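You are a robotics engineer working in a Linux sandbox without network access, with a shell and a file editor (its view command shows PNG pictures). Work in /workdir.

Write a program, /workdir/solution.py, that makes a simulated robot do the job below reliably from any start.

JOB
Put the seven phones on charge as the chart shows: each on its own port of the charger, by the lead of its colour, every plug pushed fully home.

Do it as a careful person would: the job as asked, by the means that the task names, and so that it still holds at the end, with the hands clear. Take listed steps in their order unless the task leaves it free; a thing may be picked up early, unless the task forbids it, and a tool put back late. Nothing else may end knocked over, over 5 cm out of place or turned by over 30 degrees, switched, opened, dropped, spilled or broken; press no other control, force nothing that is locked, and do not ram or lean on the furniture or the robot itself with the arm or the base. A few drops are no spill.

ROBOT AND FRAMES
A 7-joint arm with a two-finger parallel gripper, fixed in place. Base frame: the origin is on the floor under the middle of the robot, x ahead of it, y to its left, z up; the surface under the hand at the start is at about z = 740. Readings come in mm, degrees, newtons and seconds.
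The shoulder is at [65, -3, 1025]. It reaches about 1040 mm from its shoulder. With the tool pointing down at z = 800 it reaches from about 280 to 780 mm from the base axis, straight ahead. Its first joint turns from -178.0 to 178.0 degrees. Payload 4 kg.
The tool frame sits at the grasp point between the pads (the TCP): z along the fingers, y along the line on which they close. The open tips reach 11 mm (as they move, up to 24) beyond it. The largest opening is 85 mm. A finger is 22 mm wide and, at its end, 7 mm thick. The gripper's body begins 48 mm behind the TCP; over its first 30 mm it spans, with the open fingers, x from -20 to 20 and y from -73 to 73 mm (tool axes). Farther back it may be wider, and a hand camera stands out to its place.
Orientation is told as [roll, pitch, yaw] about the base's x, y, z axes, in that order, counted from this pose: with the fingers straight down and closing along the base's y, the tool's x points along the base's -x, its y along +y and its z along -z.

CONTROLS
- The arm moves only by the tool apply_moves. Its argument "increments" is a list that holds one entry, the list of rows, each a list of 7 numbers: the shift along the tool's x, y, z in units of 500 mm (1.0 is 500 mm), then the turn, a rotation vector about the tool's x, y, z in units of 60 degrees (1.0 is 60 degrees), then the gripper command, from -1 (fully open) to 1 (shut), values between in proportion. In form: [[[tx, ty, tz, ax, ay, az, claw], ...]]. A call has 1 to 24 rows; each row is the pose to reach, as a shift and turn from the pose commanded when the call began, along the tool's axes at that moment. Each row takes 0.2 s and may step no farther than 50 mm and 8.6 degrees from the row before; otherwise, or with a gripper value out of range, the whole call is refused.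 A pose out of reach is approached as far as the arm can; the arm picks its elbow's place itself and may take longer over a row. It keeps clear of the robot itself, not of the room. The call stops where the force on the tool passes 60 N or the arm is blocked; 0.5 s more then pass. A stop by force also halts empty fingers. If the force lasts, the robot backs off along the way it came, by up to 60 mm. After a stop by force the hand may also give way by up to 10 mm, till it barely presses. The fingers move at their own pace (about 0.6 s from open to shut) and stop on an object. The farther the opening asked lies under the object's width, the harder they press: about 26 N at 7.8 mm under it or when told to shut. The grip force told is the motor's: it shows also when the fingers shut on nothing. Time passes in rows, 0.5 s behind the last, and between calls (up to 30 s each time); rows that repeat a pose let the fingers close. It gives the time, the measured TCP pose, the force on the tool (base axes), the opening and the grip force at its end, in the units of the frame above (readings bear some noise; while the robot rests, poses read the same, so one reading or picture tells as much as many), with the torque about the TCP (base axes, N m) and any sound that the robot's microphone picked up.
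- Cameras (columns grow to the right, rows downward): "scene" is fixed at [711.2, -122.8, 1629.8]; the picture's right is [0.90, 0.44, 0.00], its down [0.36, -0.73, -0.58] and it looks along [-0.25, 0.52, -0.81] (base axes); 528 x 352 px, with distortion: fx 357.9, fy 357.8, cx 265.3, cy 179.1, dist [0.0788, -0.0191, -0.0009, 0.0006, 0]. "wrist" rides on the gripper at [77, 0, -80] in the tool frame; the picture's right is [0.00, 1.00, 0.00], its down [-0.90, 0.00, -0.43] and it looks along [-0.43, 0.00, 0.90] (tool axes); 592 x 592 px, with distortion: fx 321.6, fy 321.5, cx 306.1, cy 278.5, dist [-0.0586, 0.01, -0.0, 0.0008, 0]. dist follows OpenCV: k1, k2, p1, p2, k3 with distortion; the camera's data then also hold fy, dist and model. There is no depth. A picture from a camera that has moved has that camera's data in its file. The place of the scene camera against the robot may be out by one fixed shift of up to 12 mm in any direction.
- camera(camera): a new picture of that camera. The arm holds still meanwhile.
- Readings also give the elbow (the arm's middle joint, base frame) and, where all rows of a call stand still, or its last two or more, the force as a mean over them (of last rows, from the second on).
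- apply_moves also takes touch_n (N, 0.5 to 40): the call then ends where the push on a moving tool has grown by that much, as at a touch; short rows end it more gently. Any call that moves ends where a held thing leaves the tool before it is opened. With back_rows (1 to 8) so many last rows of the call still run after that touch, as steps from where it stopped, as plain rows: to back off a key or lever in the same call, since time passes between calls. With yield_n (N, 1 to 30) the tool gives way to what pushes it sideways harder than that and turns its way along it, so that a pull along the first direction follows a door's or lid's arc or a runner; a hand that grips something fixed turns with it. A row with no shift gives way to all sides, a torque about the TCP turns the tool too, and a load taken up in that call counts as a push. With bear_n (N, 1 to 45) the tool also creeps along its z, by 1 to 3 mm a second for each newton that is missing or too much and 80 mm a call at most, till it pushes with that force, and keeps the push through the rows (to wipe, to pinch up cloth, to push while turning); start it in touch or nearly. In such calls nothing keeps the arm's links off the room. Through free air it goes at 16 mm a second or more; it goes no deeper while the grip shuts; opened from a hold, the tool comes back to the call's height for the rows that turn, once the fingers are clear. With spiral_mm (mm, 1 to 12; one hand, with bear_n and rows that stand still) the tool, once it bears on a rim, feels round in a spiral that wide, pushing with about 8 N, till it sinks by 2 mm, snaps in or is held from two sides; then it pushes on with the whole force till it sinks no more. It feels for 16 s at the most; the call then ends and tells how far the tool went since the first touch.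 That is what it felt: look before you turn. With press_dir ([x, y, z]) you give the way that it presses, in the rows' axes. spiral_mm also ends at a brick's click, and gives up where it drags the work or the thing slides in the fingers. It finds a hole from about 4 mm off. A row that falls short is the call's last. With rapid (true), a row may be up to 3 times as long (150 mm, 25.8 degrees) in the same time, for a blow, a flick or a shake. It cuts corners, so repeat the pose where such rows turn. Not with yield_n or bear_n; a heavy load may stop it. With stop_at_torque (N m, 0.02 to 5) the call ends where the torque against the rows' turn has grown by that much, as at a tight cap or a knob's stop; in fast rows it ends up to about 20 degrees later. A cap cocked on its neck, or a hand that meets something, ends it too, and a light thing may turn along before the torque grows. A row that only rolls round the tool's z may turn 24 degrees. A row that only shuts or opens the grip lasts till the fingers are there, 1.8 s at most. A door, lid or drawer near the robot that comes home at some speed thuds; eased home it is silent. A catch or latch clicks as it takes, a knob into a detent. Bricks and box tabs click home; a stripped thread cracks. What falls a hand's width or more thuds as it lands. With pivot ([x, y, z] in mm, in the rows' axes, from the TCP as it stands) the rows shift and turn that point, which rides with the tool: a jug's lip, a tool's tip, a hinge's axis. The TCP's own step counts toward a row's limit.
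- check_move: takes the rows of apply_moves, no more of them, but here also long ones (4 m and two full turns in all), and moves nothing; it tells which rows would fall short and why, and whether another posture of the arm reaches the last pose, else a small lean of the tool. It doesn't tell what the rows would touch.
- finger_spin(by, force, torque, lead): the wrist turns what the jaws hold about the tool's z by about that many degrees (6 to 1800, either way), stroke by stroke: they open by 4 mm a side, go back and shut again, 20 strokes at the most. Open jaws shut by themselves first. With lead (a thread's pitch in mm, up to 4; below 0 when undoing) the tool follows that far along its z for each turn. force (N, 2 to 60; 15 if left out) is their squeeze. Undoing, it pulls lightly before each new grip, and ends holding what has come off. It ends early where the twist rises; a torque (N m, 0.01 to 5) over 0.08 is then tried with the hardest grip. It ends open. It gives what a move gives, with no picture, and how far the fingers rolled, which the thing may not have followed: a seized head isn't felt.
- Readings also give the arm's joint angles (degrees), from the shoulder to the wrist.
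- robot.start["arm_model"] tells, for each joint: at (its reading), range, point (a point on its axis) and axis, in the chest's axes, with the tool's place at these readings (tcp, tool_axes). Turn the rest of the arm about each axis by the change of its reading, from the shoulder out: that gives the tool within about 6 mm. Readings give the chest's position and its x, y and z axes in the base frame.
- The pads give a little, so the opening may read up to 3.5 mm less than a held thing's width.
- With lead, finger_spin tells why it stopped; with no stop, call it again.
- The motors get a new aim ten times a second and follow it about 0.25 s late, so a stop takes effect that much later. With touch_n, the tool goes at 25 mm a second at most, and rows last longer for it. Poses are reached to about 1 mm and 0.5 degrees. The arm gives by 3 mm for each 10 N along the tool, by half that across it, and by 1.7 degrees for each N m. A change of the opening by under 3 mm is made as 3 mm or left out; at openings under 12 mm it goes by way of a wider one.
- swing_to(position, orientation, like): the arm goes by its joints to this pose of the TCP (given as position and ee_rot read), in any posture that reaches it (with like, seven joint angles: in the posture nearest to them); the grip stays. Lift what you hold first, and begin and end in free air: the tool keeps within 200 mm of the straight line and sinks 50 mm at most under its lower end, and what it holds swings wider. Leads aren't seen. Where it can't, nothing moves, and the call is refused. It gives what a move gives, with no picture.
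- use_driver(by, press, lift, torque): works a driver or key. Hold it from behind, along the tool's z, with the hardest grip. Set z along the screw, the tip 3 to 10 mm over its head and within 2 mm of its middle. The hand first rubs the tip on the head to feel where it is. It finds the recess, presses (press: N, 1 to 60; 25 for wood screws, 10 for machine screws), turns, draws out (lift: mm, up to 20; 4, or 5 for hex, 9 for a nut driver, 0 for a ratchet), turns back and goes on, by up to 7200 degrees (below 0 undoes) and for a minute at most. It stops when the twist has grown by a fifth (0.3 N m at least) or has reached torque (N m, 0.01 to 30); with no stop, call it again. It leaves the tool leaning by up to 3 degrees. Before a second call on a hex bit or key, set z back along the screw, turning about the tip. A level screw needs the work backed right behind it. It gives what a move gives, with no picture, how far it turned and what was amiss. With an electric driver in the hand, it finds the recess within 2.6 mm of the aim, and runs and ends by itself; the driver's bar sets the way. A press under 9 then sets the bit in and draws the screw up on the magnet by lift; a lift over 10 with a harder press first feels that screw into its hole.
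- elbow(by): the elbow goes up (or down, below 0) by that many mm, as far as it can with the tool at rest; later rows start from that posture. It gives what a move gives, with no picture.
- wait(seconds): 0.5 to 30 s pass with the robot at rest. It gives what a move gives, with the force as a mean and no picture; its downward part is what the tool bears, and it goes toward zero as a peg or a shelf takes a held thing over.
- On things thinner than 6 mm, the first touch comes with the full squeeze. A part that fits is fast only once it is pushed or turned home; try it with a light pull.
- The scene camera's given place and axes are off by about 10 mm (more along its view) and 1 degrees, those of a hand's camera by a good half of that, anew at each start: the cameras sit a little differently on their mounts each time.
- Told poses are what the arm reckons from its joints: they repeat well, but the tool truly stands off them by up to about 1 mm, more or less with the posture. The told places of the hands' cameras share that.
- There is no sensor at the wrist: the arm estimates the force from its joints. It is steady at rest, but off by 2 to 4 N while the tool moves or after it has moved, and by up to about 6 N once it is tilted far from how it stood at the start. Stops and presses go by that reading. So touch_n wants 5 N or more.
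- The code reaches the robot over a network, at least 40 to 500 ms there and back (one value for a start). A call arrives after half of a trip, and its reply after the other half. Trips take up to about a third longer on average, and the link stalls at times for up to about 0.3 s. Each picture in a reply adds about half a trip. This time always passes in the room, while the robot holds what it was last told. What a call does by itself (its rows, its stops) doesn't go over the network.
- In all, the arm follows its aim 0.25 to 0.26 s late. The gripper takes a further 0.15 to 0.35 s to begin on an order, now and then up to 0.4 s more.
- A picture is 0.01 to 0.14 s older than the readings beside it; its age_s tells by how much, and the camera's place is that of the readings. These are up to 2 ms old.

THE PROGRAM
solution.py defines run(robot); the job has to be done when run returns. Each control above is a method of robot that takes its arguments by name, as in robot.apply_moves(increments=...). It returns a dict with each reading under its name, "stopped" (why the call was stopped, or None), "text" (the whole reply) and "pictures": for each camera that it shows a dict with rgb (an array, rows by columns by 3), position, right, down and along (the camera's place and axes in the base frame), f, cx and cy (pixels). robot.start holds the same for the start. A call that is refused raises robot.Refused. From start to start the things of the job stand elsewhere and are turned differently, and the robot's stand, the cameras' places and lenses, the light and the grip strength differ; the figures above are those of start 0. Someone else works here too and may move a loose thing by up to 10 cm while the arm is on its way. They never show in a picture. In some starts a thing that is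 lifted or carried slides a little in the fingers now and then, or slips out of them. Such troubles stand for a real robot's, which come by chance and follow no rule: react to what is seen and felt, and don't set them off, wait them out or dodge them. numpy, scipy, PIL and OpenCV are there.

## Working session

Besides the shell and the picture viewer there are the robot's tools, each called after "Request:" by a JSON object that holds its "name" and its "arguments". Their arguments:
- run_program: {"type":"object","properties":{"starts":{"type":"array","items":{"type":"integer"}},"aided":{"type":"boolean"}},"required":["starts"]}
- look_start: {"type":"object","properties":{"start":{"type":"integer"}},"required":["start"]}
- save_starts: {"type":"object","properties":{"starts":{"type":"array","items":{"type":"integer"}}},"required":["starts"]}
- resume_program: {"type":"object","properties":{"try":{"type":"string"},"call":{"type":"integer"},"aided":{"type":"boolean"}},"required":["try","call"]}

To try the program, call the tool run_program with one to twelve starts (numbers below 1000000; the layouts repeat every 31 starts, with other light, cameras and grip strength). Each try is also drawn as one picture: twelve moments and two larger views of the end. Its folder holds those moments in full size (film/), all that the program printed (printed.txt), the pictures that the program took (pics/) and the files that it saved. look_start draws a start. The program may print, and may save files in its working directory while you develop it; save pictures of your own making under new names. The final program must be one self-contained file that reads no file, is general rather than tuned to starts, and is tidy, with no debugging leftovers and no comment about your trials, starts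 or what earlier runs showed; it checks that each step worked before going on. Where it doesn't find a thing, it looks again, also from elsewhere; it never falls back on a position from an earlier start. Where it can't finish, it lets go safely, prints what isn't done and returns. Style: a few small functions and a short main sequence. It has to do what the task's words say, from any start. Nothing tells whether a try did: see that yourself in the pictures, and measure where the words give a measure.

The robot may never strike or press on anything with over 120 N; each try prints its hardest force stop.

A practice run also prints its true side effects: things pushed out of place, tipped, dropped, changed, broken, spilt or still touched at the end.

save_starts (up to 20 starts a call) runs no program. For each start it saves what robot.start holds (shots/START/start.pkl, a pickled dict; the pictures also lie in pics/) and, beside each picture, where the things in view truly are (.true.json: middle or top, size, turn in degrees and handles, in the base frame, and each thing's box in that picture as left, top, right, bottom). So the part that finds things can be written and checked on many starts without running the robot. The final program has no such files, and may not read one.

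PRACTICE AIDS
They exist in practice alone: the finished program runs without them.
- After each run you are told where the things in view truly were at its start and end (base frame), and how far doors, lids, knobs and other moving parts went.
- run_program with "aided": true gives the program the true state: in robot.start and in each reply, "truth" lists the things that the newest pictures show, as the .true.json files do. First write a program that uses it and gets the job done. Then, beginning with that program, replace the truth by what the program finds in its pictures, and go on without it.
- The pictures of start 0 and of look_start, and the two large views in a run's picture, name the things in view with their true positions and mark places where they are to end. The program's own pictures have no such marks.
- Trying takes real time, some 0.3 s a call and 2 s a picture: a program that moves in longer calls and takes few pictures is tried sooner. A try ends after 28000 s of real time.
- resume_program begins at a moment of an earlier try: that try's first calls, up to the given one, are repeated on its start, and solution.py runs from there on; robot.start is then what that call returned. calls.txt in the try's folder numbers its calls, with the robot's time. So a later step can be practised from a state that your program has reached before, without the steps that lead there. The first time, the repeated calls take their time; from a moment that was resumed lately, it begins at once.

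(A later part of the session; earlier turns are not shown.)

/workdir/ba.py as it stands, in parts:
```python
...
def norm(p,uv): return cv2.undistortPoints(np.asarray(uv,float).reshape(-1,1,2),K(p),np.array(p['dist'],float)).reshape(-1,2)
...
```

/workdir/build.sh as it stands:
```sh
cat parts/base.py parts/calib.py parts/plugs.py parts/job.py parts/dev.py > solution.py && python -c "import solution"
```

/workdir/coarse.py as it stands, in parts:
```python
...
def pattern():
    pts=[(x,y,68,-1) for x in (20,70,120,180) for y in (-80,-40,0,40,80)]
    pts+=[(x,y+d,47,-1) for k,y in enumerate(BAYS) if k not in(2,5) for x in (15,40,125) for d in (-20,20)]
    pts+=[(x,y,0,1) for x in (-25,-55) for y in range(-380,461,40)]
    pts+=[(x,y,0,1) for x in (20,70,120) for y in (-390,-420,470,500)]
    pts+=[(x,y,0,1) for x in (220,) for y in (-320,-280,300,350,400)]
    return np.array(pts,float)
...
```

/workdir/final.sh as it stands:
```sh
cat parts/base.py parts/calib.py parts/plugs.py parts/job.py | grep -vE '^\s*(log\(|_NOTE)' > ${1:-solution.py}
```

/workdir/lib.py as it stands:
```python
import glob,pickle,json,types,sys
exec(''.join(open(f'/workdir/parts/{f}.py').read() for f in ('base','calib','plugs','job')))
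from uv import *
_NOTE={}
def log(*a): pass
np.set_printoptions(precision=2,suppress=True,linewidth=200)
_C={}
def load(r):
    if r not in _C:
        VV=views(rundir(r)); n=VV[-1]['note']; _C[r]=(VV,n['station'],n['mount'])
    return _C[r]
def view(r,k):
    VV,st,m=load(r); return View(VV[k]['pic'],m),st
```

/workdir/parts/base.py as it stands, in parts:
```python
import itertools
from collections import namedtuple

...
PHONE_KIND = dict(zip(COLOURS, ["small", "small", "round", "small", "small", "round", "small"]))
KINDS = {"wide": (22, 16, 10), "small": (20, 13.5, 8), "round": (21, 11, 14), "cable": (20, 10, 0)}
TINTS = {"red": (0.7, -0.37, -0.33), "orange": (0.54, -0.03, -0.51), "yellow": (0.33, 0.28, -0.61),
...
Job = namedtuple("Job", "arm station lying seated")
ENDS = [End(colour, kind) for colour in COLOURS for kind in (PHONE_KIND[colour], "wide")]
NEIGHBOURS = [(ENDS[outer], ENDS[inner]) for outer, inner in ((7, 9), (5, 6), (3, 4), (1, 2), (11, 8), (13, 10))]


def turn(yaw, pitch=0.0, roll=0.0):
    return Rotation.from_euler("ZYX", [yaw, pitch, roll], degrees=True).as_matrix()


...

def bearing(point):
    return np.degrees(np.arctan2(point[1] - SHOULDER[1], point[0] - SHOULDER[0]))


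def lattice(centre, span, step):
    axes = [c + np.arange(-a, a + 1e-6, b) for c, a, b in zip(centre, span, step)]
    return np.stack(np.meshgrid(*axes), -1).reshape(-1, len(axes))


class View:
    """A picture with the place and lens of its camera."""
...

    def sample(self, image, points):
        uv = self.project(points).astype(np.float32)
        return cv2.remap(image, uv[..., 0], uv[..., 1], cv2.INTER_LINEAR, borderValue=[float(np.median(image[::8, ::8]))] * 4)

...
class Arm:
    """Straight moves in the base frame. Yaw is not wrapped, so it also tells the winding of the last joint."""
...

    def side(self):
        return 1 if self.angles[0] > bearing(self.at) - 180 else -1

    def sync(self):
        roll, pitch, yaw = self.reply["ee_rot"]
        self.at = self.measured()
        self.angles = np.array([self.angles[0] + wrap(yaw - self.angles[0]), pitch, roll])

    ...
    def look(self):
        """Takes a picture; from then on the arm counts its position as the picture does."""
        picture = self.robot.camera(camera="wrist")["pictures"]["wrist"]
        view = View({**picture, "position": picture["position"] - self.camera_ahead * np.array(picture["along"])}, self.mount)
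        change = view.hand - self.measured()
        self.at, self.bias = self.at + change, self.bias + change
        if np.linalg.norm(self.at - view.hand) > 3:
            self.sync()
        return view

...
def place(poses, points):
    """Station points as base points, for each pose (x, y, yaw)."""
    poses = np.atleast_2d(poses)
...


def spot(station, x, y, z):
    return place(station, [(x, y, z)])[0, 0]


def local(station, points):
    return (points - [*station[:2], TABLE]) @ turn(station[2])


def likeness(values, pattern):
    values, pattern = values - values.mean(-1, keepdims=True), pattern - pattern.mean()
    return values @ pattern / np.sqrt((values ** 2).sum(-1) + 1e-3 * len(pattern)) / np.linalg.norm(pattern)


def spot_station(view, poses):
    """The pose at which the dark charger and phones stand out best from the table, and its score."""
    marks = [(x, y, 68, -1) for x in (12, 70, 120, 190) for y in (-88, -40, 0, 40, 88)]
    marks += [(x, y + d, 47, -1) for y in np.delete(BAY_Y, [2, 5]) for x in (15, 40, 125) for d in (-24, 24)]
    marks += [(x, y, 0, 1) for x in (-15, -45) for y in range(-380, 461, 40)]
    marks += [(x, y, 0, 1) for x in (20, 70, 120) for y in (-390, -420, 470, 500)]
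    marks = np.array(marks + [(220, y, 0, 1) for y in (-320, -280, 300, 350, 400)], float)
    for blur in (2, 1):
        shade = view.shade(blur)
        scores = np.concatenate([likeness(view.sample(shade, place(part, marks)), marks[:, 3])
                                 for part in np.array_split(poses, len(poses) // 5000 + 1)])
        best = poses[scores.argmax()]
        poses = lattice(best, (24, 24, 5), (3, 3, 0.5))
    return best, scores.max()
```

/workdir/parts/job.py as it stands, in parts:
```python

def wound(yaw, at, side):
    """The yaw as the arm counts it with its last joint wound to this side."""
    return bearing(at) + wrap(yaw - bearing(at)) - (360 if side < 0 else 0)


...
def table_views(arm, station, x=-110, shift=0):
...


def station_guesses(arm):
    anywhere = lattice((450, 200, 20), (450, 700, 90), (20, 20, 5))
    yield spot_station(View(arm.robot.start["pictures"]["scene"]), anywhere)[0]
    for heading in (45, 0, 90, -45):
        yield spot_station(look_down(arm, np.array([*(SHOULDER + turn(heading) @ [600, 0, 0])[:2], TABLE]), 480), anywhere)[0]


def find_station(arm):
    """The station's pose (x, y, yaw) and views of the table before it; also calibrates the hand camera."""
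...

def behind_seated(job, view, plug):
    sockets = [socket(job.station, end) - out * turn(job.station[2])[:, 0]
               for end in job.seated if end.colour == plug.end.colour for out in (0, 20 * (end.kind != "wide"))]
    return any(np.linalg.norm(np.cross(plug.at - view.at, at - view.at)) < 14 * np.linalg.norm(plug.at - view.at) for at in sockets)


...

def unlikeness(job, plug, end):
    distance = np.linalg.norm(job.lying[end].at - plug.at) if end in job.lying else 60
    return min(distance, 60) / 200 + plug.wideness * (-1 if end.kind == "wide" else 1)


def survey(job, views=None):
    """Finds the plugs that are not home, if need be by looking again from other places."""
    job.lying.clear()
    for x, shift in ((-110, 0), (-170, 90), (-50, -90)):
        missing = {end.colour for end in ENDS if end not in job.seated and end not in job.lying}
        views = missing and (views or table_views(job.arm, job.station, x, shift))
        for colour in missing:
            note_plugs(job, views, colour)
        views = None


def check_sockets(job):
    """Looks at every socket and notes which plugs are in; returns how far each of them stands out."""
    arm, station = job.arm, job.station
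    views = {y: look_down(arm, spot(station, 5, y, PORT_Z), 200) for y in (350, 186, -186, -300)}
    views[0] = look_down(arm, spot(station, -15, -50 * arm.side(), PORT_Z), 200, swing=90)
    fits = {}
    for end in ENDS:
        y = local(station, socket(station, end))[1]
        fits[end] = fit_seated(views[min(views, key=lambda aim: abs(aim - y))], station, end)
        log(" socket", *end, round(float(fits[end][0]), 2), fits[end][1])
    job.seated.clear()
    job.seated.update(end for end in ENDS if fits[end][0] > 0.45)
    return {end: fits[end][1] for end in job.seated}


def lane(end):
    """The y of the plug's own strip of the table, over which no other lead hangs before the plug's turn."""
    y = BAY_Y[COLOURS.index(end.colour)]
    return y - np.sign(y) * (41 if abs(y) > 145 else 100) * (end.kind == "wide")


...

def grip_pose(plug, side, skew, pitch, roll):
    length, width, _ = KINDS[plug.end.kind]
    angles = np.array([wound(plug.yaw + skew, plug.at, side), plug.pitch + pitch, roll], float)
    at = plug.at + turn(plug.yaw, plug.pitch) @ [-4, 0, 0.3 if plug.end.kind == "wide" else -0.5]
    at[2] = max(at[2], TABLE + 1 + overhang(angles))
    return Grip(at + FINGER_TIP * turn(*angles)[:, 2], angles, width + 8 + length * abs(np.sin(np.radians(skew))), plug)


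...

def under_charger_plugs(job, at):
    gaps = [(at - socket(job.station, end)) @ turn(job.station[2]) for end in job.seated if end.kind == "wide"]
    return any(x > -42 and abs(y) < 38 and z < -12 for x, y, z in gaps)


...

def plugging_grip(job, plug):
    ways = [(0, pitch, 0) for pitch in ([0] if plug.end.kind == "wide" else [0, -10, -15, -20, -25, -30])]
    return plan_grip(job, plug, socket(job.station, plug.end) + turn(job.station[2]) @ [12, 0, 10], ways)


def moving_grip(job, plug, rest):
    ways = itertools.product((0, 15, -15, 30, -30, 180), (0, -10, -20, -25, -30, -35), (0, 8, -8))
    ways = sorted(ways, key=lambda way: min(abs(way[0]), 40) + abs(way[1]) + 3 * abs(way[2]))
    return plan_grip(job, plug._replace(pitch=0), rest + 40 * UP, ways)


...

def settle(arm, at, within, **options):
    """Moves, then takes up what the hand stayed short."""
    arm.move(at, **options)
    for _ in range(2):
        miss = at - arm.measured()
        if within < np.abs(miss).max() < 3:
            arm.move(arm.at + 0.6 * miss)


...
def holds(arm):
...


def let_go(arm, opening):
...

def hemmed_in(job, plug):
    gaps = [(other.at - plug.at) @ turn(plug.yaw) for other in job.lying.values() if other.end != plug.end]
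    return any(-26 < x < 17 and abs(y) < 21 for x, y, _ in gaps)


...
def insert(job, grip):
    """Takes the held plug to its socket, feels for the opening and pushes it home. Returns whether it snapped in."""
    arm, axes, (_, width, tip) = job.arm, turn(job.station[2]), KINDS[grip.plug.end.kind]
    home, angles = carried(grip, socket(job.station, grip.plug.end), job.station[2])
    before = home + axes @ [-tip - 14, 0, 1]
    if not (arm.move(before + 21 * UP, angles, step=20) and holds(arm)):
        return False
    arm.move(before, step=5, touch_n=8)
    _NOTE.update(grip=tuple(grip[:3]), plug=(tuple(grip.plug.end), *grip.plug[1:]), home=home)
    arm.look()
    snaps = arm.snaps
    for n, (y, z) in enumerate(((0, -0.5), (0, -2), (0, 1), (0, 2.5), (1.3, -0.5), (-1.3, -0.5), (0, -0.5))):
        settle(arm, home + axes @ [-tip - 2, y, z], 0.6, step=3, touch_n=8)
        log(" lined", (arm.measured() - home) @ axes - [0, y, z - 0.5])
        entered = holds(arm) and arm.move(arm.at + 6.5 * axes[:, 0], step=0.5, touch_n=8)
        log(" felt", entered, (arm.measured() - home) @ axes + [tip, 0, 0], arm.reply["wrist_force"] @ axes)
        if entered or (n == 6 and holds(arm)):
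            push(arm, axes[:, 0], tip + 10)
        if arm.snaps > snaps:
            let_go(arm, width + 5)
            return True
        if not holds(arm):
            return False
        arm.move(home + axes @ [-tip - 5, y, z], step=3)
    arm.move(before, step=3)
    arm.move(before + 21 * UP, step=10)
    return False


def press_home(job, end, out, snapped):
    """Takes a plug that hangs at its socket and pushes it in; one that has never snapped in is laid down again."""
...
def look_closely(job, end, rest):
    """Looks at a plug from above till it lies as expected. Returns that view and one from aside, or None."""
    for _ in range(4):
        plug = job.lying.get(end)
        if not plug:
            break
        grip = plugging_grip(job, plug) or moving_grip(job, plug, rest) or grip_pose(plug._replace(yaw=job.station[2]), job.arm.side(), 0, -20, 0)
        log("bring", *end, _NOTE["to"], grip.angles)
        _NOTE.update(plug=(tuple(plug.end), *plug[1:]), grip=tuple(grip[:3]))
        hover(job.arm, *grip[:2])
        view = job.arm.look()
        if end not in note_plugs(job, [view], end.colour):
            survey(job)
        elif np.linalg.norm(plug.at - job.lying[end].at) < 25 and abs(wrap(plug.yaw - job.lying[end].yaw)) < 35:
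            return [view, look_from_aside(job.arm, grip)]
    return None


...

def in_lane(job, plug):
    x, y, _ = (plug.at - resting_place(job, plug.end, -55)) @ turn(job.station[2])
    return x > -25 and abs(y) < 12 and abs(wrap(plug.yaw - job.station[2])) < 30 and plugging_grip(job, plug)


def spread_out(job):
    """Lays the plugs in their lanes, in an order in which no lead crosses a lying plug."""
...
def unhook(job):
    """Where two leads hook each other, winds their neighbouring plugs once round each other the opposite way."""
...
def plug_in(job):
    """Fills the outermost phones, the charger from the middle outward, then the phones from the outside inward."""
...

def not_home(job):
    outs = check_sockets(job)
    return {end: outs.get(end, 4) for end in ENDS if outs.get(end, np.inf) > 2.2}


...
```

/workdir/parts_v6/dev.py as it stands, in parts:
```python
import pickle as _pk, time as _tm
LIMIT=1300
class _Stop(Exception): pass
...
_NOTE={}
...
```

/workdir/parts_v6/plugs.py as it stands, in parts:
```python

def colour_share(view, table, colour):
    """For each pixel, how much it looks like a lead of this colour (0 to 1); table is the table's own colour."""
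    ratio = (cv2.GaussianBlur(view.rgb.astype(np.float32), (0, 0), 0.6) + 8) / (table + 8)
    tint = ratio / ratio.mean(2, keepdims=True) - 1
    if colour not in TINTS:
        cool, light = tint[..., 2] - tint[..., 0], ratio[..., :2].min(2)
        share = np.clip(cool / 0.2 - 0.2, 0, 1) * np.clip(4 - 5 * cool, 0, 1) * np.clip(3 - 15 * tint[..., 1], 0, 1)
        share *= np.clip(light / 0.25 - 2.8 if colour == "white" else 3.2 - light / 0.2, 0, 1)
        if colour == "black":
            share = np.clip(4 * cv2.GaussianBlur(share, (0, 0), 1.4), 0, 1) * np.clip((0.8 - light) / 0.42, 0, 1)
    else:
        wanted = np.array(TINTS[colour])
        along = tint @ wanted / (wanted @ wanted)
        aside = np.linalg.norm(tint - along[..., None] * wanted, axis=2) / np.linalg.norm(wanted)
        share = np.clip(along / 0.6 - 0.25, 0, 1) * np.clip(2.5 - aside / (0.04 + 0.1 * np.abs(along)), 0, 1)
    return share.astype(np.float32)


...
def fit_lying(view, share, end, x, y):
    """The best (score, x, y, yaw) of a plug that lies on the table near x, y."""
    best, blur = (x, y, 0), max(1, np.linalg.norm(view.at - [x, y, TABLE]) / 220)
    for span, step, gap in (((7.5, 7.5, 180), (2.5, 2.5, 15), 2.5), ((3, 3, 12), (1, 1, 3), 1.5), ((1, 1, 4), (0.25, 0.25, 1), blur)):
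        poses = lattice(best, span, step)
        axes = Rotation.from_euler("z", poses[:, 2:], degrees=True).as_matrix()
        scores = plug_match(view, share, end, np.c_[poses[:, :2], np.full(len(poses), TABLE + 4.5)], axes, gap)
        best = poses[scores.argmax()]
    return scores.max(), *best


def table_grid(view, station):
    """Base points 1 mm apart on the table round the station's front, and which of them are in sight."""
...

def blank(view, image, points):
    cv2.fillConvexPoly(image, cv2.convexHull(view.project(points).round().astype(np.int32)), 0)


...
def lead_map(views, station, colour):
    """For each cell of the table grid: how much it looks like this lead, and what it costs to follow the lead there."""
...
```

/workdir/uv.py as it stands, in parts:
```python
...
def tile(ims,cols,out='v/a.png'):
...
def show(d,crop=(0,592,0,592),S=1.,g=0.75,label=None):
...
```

View /workdir/runs/021_start35/film.png

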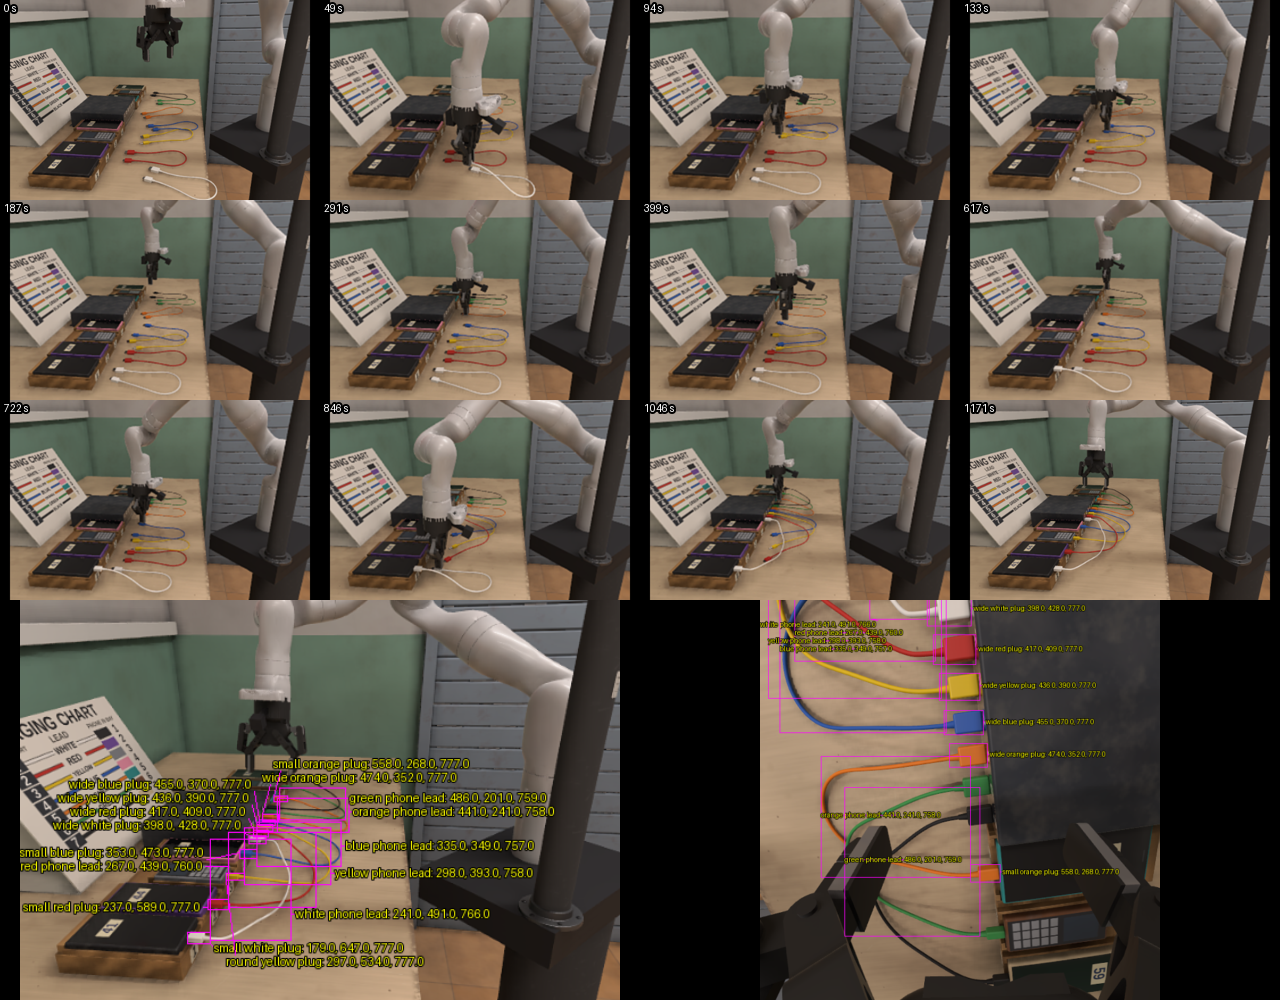

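```bash
cd /workdir && grep -H " covered" runs/01[78]_*/log.txt runs/021_*/log.txt | awk '{c=$3; n[c]++; if ($6<300) {print $1,$3,$4,$5,$6,$7}} END {for (k in n) print k, n[k]}' | cut -c1-80; echo; grep -H " covered" runs/01[78]_*/log.txt runs/021_*/log.txt | awk '$7>0.03 && $7<0.6 {print $1,$3,$4,$5,$6,$7}' | cut -c6-80; cat t4.py | head -40
```

```text
runs/017_start44/log.txt: blue small yellow 22 0.0
runs/018_start26/log.txt: red wide yellow 144 0.96
runs/018_start26/log.txt: red small white 158 0.01
runs/021_start40/log.txt: white wide red 43 0.0
orange 62
red 68
yellow 69
white 32
black 36
green 71
blue 60

017_start33/log.txt: yellow round red 386 0.39
017_start43/log.txt: yellow round red 385 0.25
018_start21/log.txt: orange small green 379 0.49
018_start22/log.txt: orange small green 383 0.37
018_start23/log.txt: yellow round red 386 0.59
018_start23/log.txt: green wide orange 386 0.09
018_start23/log.txt: green round black 385 0.06
021_start36/log.txt: orange small green 387 0.43
from lib import *
import time
def log(*a): print(*a)
import lib; lib.log=log
for r,n in (('16:33',1),('16:14',1),('16:43',1)):
    VV,st,m=load(r)
    vs=[View(d['pic'],m) for d in VV if 'table_views' in d['tag']][4*n:4*n+4]
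    job=Job(None,st,{},set())
    lib.log=lambda *a:None
    for c in COLOURS: note_plugs(job,vs,c)
    lib.log=log
    for pair in NEIGHBOURS:
        leads = [sorted((plug for plug in job.lying.values() if plug.end.colour == end.colour), key=lambda plug: plug.end != end) for end in pair]
        if min(map(len,leads))<2: continue
        t=time.time(); print(r,pair,[covered_at(vs,st,lead,other.colour) for lead,other in zip(leads,pair[::-1])],time.time()-t)
```

```bash
cd /workdir && grep -H " socket black wide" runs/01[2-8]_*/log.txt runs/021_*/log.txt | awk '{printf "%s:%s/%s ", substr($1,6,11),$5,$6}'; echo; echo; grep -H " socket" runs/01[2-8]_*/log.txt runs/021_*/log.txt | awk '$5<0.8 && !($3=="black" && $4=="wide") {printf "%s:%s-%s:%s/%s ", substr($1,6,11),$3,$4,$5,$6}'
```

```text
012_start10:-0.02/6.0 012_start10:-0.02/5.75 012_start10:-0.02/5.25 012_start11:0.42/-0.5 012_start12:-0.13/4.25 012_start12:-0.13/7.75 012_start12:-0.14/-2.75 012_start2/:0.44/0.75 012_start2/:0.39/0.5 012_start2/:0.4/0.25 012_start25:0.48/-0.0 012_start25:0.53/-0.25 012_start25:0.53/-0.25 012_start5/:0.3/-0.25 012_start5/:0.29/-0.25 012_start5/:0.3/-0.5 014_start10:0.63/1.0 014_start10:-0.0/14.0 014_start12:0.0/14.0 014_start12:0.0/14.0 014_start12:0.0/14.0 014_start12:0.0/14.0 014_start13:0.0/14.0 014_start13:0.88/0.25 014_start13:0.68/-0.0 014_start13:0.68/-0.0 014_start2/:0.73/0.5 014_start2/:0.63/0.5 014_start2/:0.62/0.75 014_start2/:0.61/0.75 014_start25:0.72/-0.75 014_start5/:0.66/-0.5 015_start14:0.77/-1.0 015_start14:0.77/-1.0 015_start14:0.76/-1.0 015_start14:0.77/-1.0 015_start15:0.75/-1.5 015_start33:0.75/-0.75 015_start33:0.65/-0.25 015_start33:0.64/-0.25 015_start41:0.73/-0.25 015_start43:0.78/-0.75 015_start43:0.74/-0.75 015_start43:0.75/-1.0 015_start44:0.77/-1.0 015_start44:0.77/-1.0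 015_start44:0.77/-1.25 015_start44:0.75/-1.0 016_start14:0.79/-0.5 016_start14:0.81/-0.75 016_start15:0.91/-0.75 016_start15:0.83/-0.5 016_start33:0.62/-0.5 016_start33:0.69/-0.5 016_start43:0.63/-0.5 016_start44:0.78/-0.5 017_start14:0.69/-0.25 017_start15:0.65/-1.0 017_start33:0.65/-0.5 017_start41:0.67/-0.25 017_start43:0.62/-0.25 018_start16:0.69/-0.75 018_start17:0.67/-0.25 018_start18:0.66/0.5 018_start19:0.65/-0.0 018_start20:0.64/-0.0 018_start21:0.63/0.25 018_start22:0.58/-0.25 018_start23:0.65/-0.0 018_start23:0.65/0.25 018_start24:0.62/0.25 018_start27:0.65/-0.25 018_start44:0.68/-0.5 021_start26:0.62/-0.25 021_start31:0.68/-0.25 021_start32:0.64/0.5 021_start34:0.75/-0.25 021_start35:0.68/0.25 021_start36:0.65/-0.5 021_start37:0.52/-0.5 021_start38:0.65/-0.0 021_start39:0.68/0.25 021_start40:0.67/-0.25 021_start42:0.69/-0.25 021_start56:0.68/-0.5 

012_start10:blue-wide:0.3/11.0 012_start10:orange-wide:0.0/14.0 012_start10:black-small:0.71/1.0 012_start10:orange-wide:0.0/14.0 012_start10:black-small:0.7/0.75 012_start10:orange-wide:0.0/14.0 012_start10:black-small:0.7/1.0 012_start11:black-small:0.7/-0.25 012_start12:red-wide:0.0/14.0 012_start12:yellow-round:0.03/5.25 012_start12:yellow-wide:0.0/14.0 012_start12:black-small:0.57/0.5 012_start12:white-small:0.76/-0.25 012_start12:red-wide:0.0/14.0 012_start12:yellow-round:0.02/5.75 012_start12:yellow-wide:0.0/14.0 012_start12:black-small:0.6/0.25 012_start12:red-wide:0.0/14.0 012_start12:yellow-round:0.03/5.5 012_start12:yellow-wide:0.0/14.0 012_start12:black-small:0.56/0.75 012_start2/:white-small:0.74/-0.0 012_start2/:red-wide:0.0/14.0 012_start2/:yellow-round:0.01/13.0 012_start2/:black-small:0.63/0.5 012_start2/:white-small:0.78/-0.25 012_start2/:red-wide:0.0/14.0 012_start2/:yellow-round:0.01/8.75 012_start2/:black-small:0.64/0.75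 012_start2/:white-small:0.79/-0.25 012_start2/:red-wide:0.0/14.0 012_start2/:yellow-round:0.01/14.0 012_start2/:black-small:0.6/0.75 012_start25:white-small:0.02/-4.0 012_start25:white-wide:0.04/-4.0 012_start25:red-wide:0.0/14.0 012_start25:yellow-wide:0.0/14.0 012_start25:black-small:0.59/-1.0 012_start25:white-small:0.02/-4.0 012_start25:yellow-wide:0.0/14.0 012_start25:blue-small:0.0/14.0 012_start25:black-small:0.66/-0.25 012_start25:white-small:0.01/-4.0 012_start25:yellow-wide:0.0/14.0 012_start25:blue-small:0.0/14.0 012_start25:black-small:0.65/-0.5 012_start5/:black-small:0.65/-0.5 012_start5/:black-small:0.64/-0.75 012_start5/:black-small:0.66/-0.5 014_start10:orange-wide:0.0/14.0 014_start10:orange-small:0.02/3.5 014_start10:orange-wide:0.0/14.0 014_start10:green-wide:0.0/14.0 014_start13:red-wide:0.0/14.0 014_start13:yellow-round:0.31/-0.25 014_start13:red-wide:0.0/14.0 014_start13:yellow-round:0.6/-1.5 014_start13:green-round:0.42/14.0 014_start13:red-wide:0.0/14.0 014_start13:yellow-round:0.65/-1.5 014_start13:green-round:0.41/14.0 014_start13:red-wide:0.0/14.0 014_start13:yellow-round:0.7/-1.25 014_start13:green-round:0.39/14.0 014_start2/:red-wide:0.0/14.0 014_start2/:yellow-round:0.39/-4.0 014_start2/:red-wide:0.0/14.0 014_start2/:yellow-round:0.44/-4.0 014_start2/:red-wide:0.0/14.0 014_start2/:yellow-round:0.43/-4.0 014_start2/:red-wide:0.0/14.0 014_start2/:yellow-round:0.45/-4.0 014_start25:yellow-round:0.55/-2.5 014_start5/:orange-small:0.51/1.5 015_start14:white-wide:0.52/-0.25 015_start14:red-small:0.01/4.75 015_start14:white-wide:0.58/-0.0 015_start14:red-small:0.01/4.75 015_start14:white-wide:0.56/-0.0 015_start14:red-small:0.01/4.75 015_start14:white-wide:0.54/-0.0 015_start14:red-small:0.01/4.5 015_start33:yellow-round:-0.04/13.25 015_start33:yellow-wide:0.13/-1.75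 015_start33:blue-small:0.78/-0.0 015_start33:yellow-round:-0.04/-2.0 015_start33:yellow-wide:0.13/-4.0 015_start33:blue-small:0.79/-0.0 015_start33:yellow-round:-0.03/-4.0 015_start33:yellow-wide:0.13/-3.75 015_start33:blue-small:0.79/-0.0 015_start43:yellow-round:0.3/-3.5 015_start43:yellow-round:0.3/-3.75 015_start43:yellow-round:0.3/-3.25 015_start44:green-round:0.56/14.0 015_start44:green-round:0.0/14.0 015_start44:green-round:0.0/14.0 016_start14:white-wide:0.03/-3.25 016_start14:white-small:0.33/14.0 016_start14:white-wide:0.02/-3.25 016_start15:white-small:0.25/-4.0 016_start15:blue-wide:0.11/9.0 016_start15:white-small:0.25/-4.0 016_start15:yellow-wide:0.19/6.5 016_start15:blue-wide:0.0/14.0 016_start33:yellow-round:0.03/5.0 016_start33:blue-small:0.27/-3.25 016_start33:white-wide:0.45/2.25 016_start33:yellow-round:0.02/4.25 016_start33:blue-small:0.28/-2.0 
```

```bash
cd /workdir && cat > c3.py <<'E'
from lib import *
import lib
r=sys.argv[1]; colour=sys.argv[2]; n=int(sys.argv[3])
VV,st,m=load(r)
ks=[i for i,d in enumerate(VV) if 'hooked' in d['tag']]
vs=[View(VV[k]['pic'],m) for k in ks[3*n:3*n+3]]
share,cost=lead_map(vs,st,colour)
y0,y1=[int(a)+560 for a in sys.argv[4:6]]
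points,_=table_grid(vs[0],st)
ims=[np.clip(v.sample(v.rgb,points)[y0:y1,:,::-1]*1.2,0,255).astype(np.uint8) for v in vs[1:2]]
ims+=[cv2.cvtColor((255*np.clip(a[y0:y1],0,1)).astype(np.uint8),cv2.COLOR_GRAY2BGR) for a in (share,cost)]
tile([cv2.resize(i,None,fx=1.2,fy=1.2) for i in ims],3)
print(ks)
E
python c3.py 21:40 white 3 220 480; grep -n "covered\|hooked" runs/021_start40/log.txt
```

```text
[41, 42, 43, 44, 45, 46, 47, 48, 49, 50, 51, 52, 53, 54, 55, 56, 57, 58]
121: covered blue wide orange 387 -0.67 0
122: covered orange wide blue 387 -0.67 0
123:hooked None
124: covered yellow wide blue 386 -0.67 0
125: covered blue small yellow 387 -0.67 0
126:hooked None
127: covered red wide yellow 385 -0.67 0
128: covered yellow round red 386 -0.67 0
129:hooked None
130: covered white wide red 43 0.0 14
131: covered red small white 385 -0.67 0
132:hooked None
133: covered green wide orange 386 -0.67 0
134: covered orange small green 387 -0.67 0
135:hooked None
136: covered black wide green 382 -0.67 0
137: covered green round black 387 -0.67 0
138:hooked None
```

View /workdir/v/a.png

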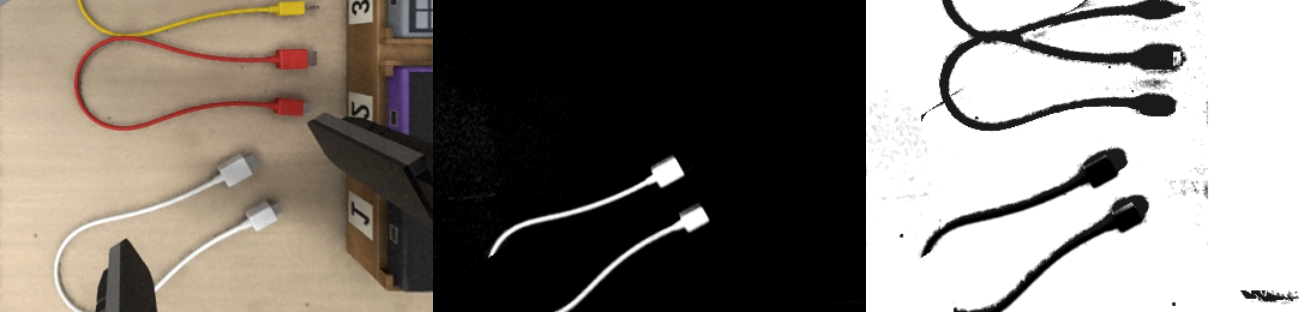

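```bash
cd /workdir && cp -r parts parts_v7 && python - <<'E'
def edit(path, pairs):
    s=open(path).read()
    for a,b in pairs:
        assert s.count(a)==1,(path,a,s.count(a))
        s=s.replace(a,b)
    open(path,'w').write(s)
def doc(sig,text):
    ind=' '*(len(sig)-len(sig.lstrip())+4)
    return (sig+'\n', sig+'\n'+ind+'"""'+text+'"""\n')

edit('parts/base.py',[
('import itertools\n','''"""Puts seven phones on charge: the phone in bay k goes to port k by the chart's k-th colour.

The station is the charger with its racks. Its frame has the origin on the table under the middle port,
x into the charger and y to the left. Lengths are in mm, angles in degrees.
"""
import itertools
'''),
('KINDS = {"wide"','# Body length, body width and length of the metal tip.\nKINDS = {"wide"'),
('NEIGHBOURS = [','# Plugs of different leads whose lanes lie side by side.\nNEIGHBOURS = ['),
('def turn(yaw,','# Geometry, pictures and moves\n\ndef turn(yaw,'),
doc('def bearing(point):','The direction of a point as seen from the shoulder.'),
doc('def lattice(centre, span, step):','All points within the spans round a centre, a step apart.'),
doc('    def sample(self, image, points):',"The image's values where these base points show."),
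doc('    def side(self):','The side to which the last joint is wound.'),
doc('def spot(station, x, y, z):','A station point as a base point.'),
doc('def local(station, points):','Base points as station points.'),
doc('def likeness(values, pattern):','The correlation of each row of values with the pattern.'),
('''        view = View({**picture, "position": picture["position"] - self.camera_ahead * np.array(picture["along"])}, self.mount)
''','''        position = picture["position"] - self.camera_ahead * np.array(picture["along"])
        view = View({**picture, "position": position}, self.mount)
'''),
('def spot_station(view, poses):','# Finding the station and calibrating the hand camera\n\ndef spot_station(view, poses):'),
])
edit('parts/plugs.py',[
('def colour_share(view,','# Seeing plugs and cables\n\ndef colour_share(view,'),
doc('def blank(view, image, points):','Clears the part of the image that these base points span.'),
])
edit('parts/job.py',[
('def wound(yaw,','# Looking round\n\ndef wound(yaw,'),
doc('def station_guesses(arm):','Rough poses of the station: from the scene camera first, then from the hand camera all round.'),
doc('def behind_seated(job, view, plug):','Whether what looks like a lying plug is a seated one in the line of sight.'),
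doc('def unlikeness(job, plug, end):',"How badly a plug that was seen fits this end's shape and last known place."),
('''        views = missing and (views or table_views(job.arm, job.station, x, shift))
''','''        if not missing:
            return
        views = views or table_views(job.arm, job.station, x, shift)
'''),
('if fits[end][0] > 0.45)','if fits[end][0] > (0.3 if end.colour == "black" else 0.45))'),
('def lane(end):','# Planning grips\n\ndef lane(end):'),
doc('def grip_pose(plug, side, skew, pitch, roll):',"A shallow grip across the plug's body, with the hand turned so much against the plug."),
doc('def under_charger_plugs(job, at):','Whether fingers at this place would meet plugs that are seated in the charger.'),
doc('def plugging_grip(job, plug):','A grip with which the plug can be pushed into its socket, or None.'),
doc('def moving_grip(job, plug, rest):','Any grip with which the plug can be laid at this place, or None.'),
('def settle(arm,','# Handling one plug\n\ndef settle(arm,'),
doc('def hemmed_in(job, plug):','Whether another plug lies where the fingers have to go.'),
('''    for n, (y, z) in enumerate(((0, -0.5), (0, -2), (0, 1), (0, 2.5), (1.3, -0.5), (-1.3, -0.5), (0, -0.5))):
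''','''    aims = [(0, -0.5), (0, -2), (0, 1), (0, 2.5), (1.3, -0.5), (-1.3, -0.5), (0, -0.5)]
    for number, (y, z) in enumerate(aims, 1):
'''),
('if entered or (n == 6 and holds(arm)):','if entered or (number == len(aims) and holds(arm)):'),
('''        grip = plugging_grip(job, plug) or moving_grip(job, plug, rest) or grip_pose(plug._replace(yaw=job.station[2]), job.arm.side(), 0, -20, 0)
''','''        grip = (plugging_grip(job, plug) or moving_grip(job, plug, rest)
                or grip_pose(plug._replace(yaw=job.station[2]), job.arm.side(), 0, -20, 0))
'''),
('def in_lane(job, plug):','# The job\n\ndef in_lane(job, plug):'),
])
s=open('parts/job.py').read()
s=s[:s.index('def not_home(job):')]+'''def make_good(job):
    """Checks every socket and puts right what is not home; returns the ends that still are not."""
    for rounds_left in (3, 2, 1, 0):
        snapped, outs = set(job.seated), check_sockets(job)
        left = [end for end in ENDS if outs.get(end, np.inf) > 2.2]
        if not (left and rounds_left):
            return left
        survey(job)
        for end in left:
            if end not in job.lying:
                press_home(job, end, outs.get(end, 4), end in snapped)
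        plug_in(job)


def charge_phones(arm):
    station, views = find_station(arm)
    if station is None:
        print("Not done: the charger was not found, so no phone is on charge.")
        return
    job = Job(arm, station, {}, set())
    _NOTE.update(station=station, mount=arm.mount)
    survey(job, views)
    spread_out(job)
    unhook(job)
    plug_in(job)
    for end in make_good(job):
        print(f"Not done: the {end.kind} {end.colour} plug is not home.")


def run(robot):
    arm = Arm(robot)
    try:
        charge_phones(arm)
    except robot.Refused as refusal:
        arm.sync()
        let_go(arm, 24)
        print(f"Not done: a move was refused before all plugs were seen home ({refusal}).")
'''
open('parts/job.py','w').write(s)
E
sh final.sh /tmp/f.py; python -c "exec(open('/tmp/f.py').read())"; awk 'length>128{print FILENAME":"NR": "length}' /tmp/f.py; python -m pyflakes /tmp/f.py 2>&1 | head; sed -n '/^def insert/,/^def press_home/p' /tmp/f.py
```

```text
/tmp/f.py:363: 134
/tmp/f.py:579: 132
python3.13: No module named pyflakes
def insert(job, grip):
    """Takes the held plug to its socket, feels for the opening and pushes it home. Returns whether it snapped in."""
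    arm, axes, (_, width, tip) = job.arm, turn(job.station[2]), KINDS[grip.plug.end.kind]
    home, angles = carried(grip, socket(job.station, grip.plug.end), job.station[2])
    before = home + axes @ [-tip - 14, 0, 1]
    if not (arm.move(before + 21 * UP, angles, step=20) and holds(arm)):
        return False
    arm.move(before, step=5, touch_n=8)
    arm.look()
    snaps = arm.snaps
    aims = [(0, -0.5), (0, -2), (0, 1), (0, 2.5), (1.3, -0.5), (-1.3, -0.5), (0, -0.5)]
    for number, (y, z) in enumerate(aims, 1):
        settle(arm, home + axes @ [-tip - 2, y, z], 0.6, step=3, touch_n=8)
        entered = holds(arm) and arm.move(arm.at + 6.5 * axes[:, 0], step=0.5, touch_n=8)
        if entered or (number == len(aims) and holds(arm)):
            push(arm, axes[:, 0], tip + 10)
        if arm.snaps > snaps:
            let_go(arm, width + 5)
            return True
        if not holds(arm):
            return False
        arm.move(home + axes @ [-tip - 5, y, z], step=3)
    arm.move(before, step=3)
    arm.move(before + 21 * UP, step=10)
    return False


def press_home(job, end, out, snapped):
```

```bash
cd /workdir && python - <<'E'
def edit(path, pairs):
    s=open(path).read()
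    for a,b in pairs:
        assert s.count(a)==1,(path,a,s.count(a))
        s=s.replace(a,b)
    open(path,'w').write(s)
edit('parts/plugs.py',[('''    for span, step, gap in (((7.5, 7.5, 180), (2.5, 2.5, 15), 2.5), ((3, 3, 12), (1, 1, 3), 1.5), ((1, 1, 4), (0.25, 0.25, 1), blur)):
''','''    for span, step, gap in (((7.5, 7.5, 180), (2.5, 2.5, 15), 2.5), ((3, 3, 12), (1, 1, 3), 1.5),
                            ((1, 1, 4), (0.25, 0.25, 1), blur)):
''')])
edit('parts/job.py',[('''    return any(np.linalg.norm(np.cross(plug.at - view.at, at - view.at)) < 14 * np.linalg.norm(plug.at - view.at) for at in sockets)
''','''    sight = (plug.at - view.at) / np.linalg.norm(plug.at - view.at)
    return any(np.linalg.norm(np.cross(sight, at - view.at)) < 14 for at in sockets)
''')])
edit('parts/dev.py',[('LIMIT=1300','LIMIT=2200')])
E
sh build.sh
```

```text
(no output)
```

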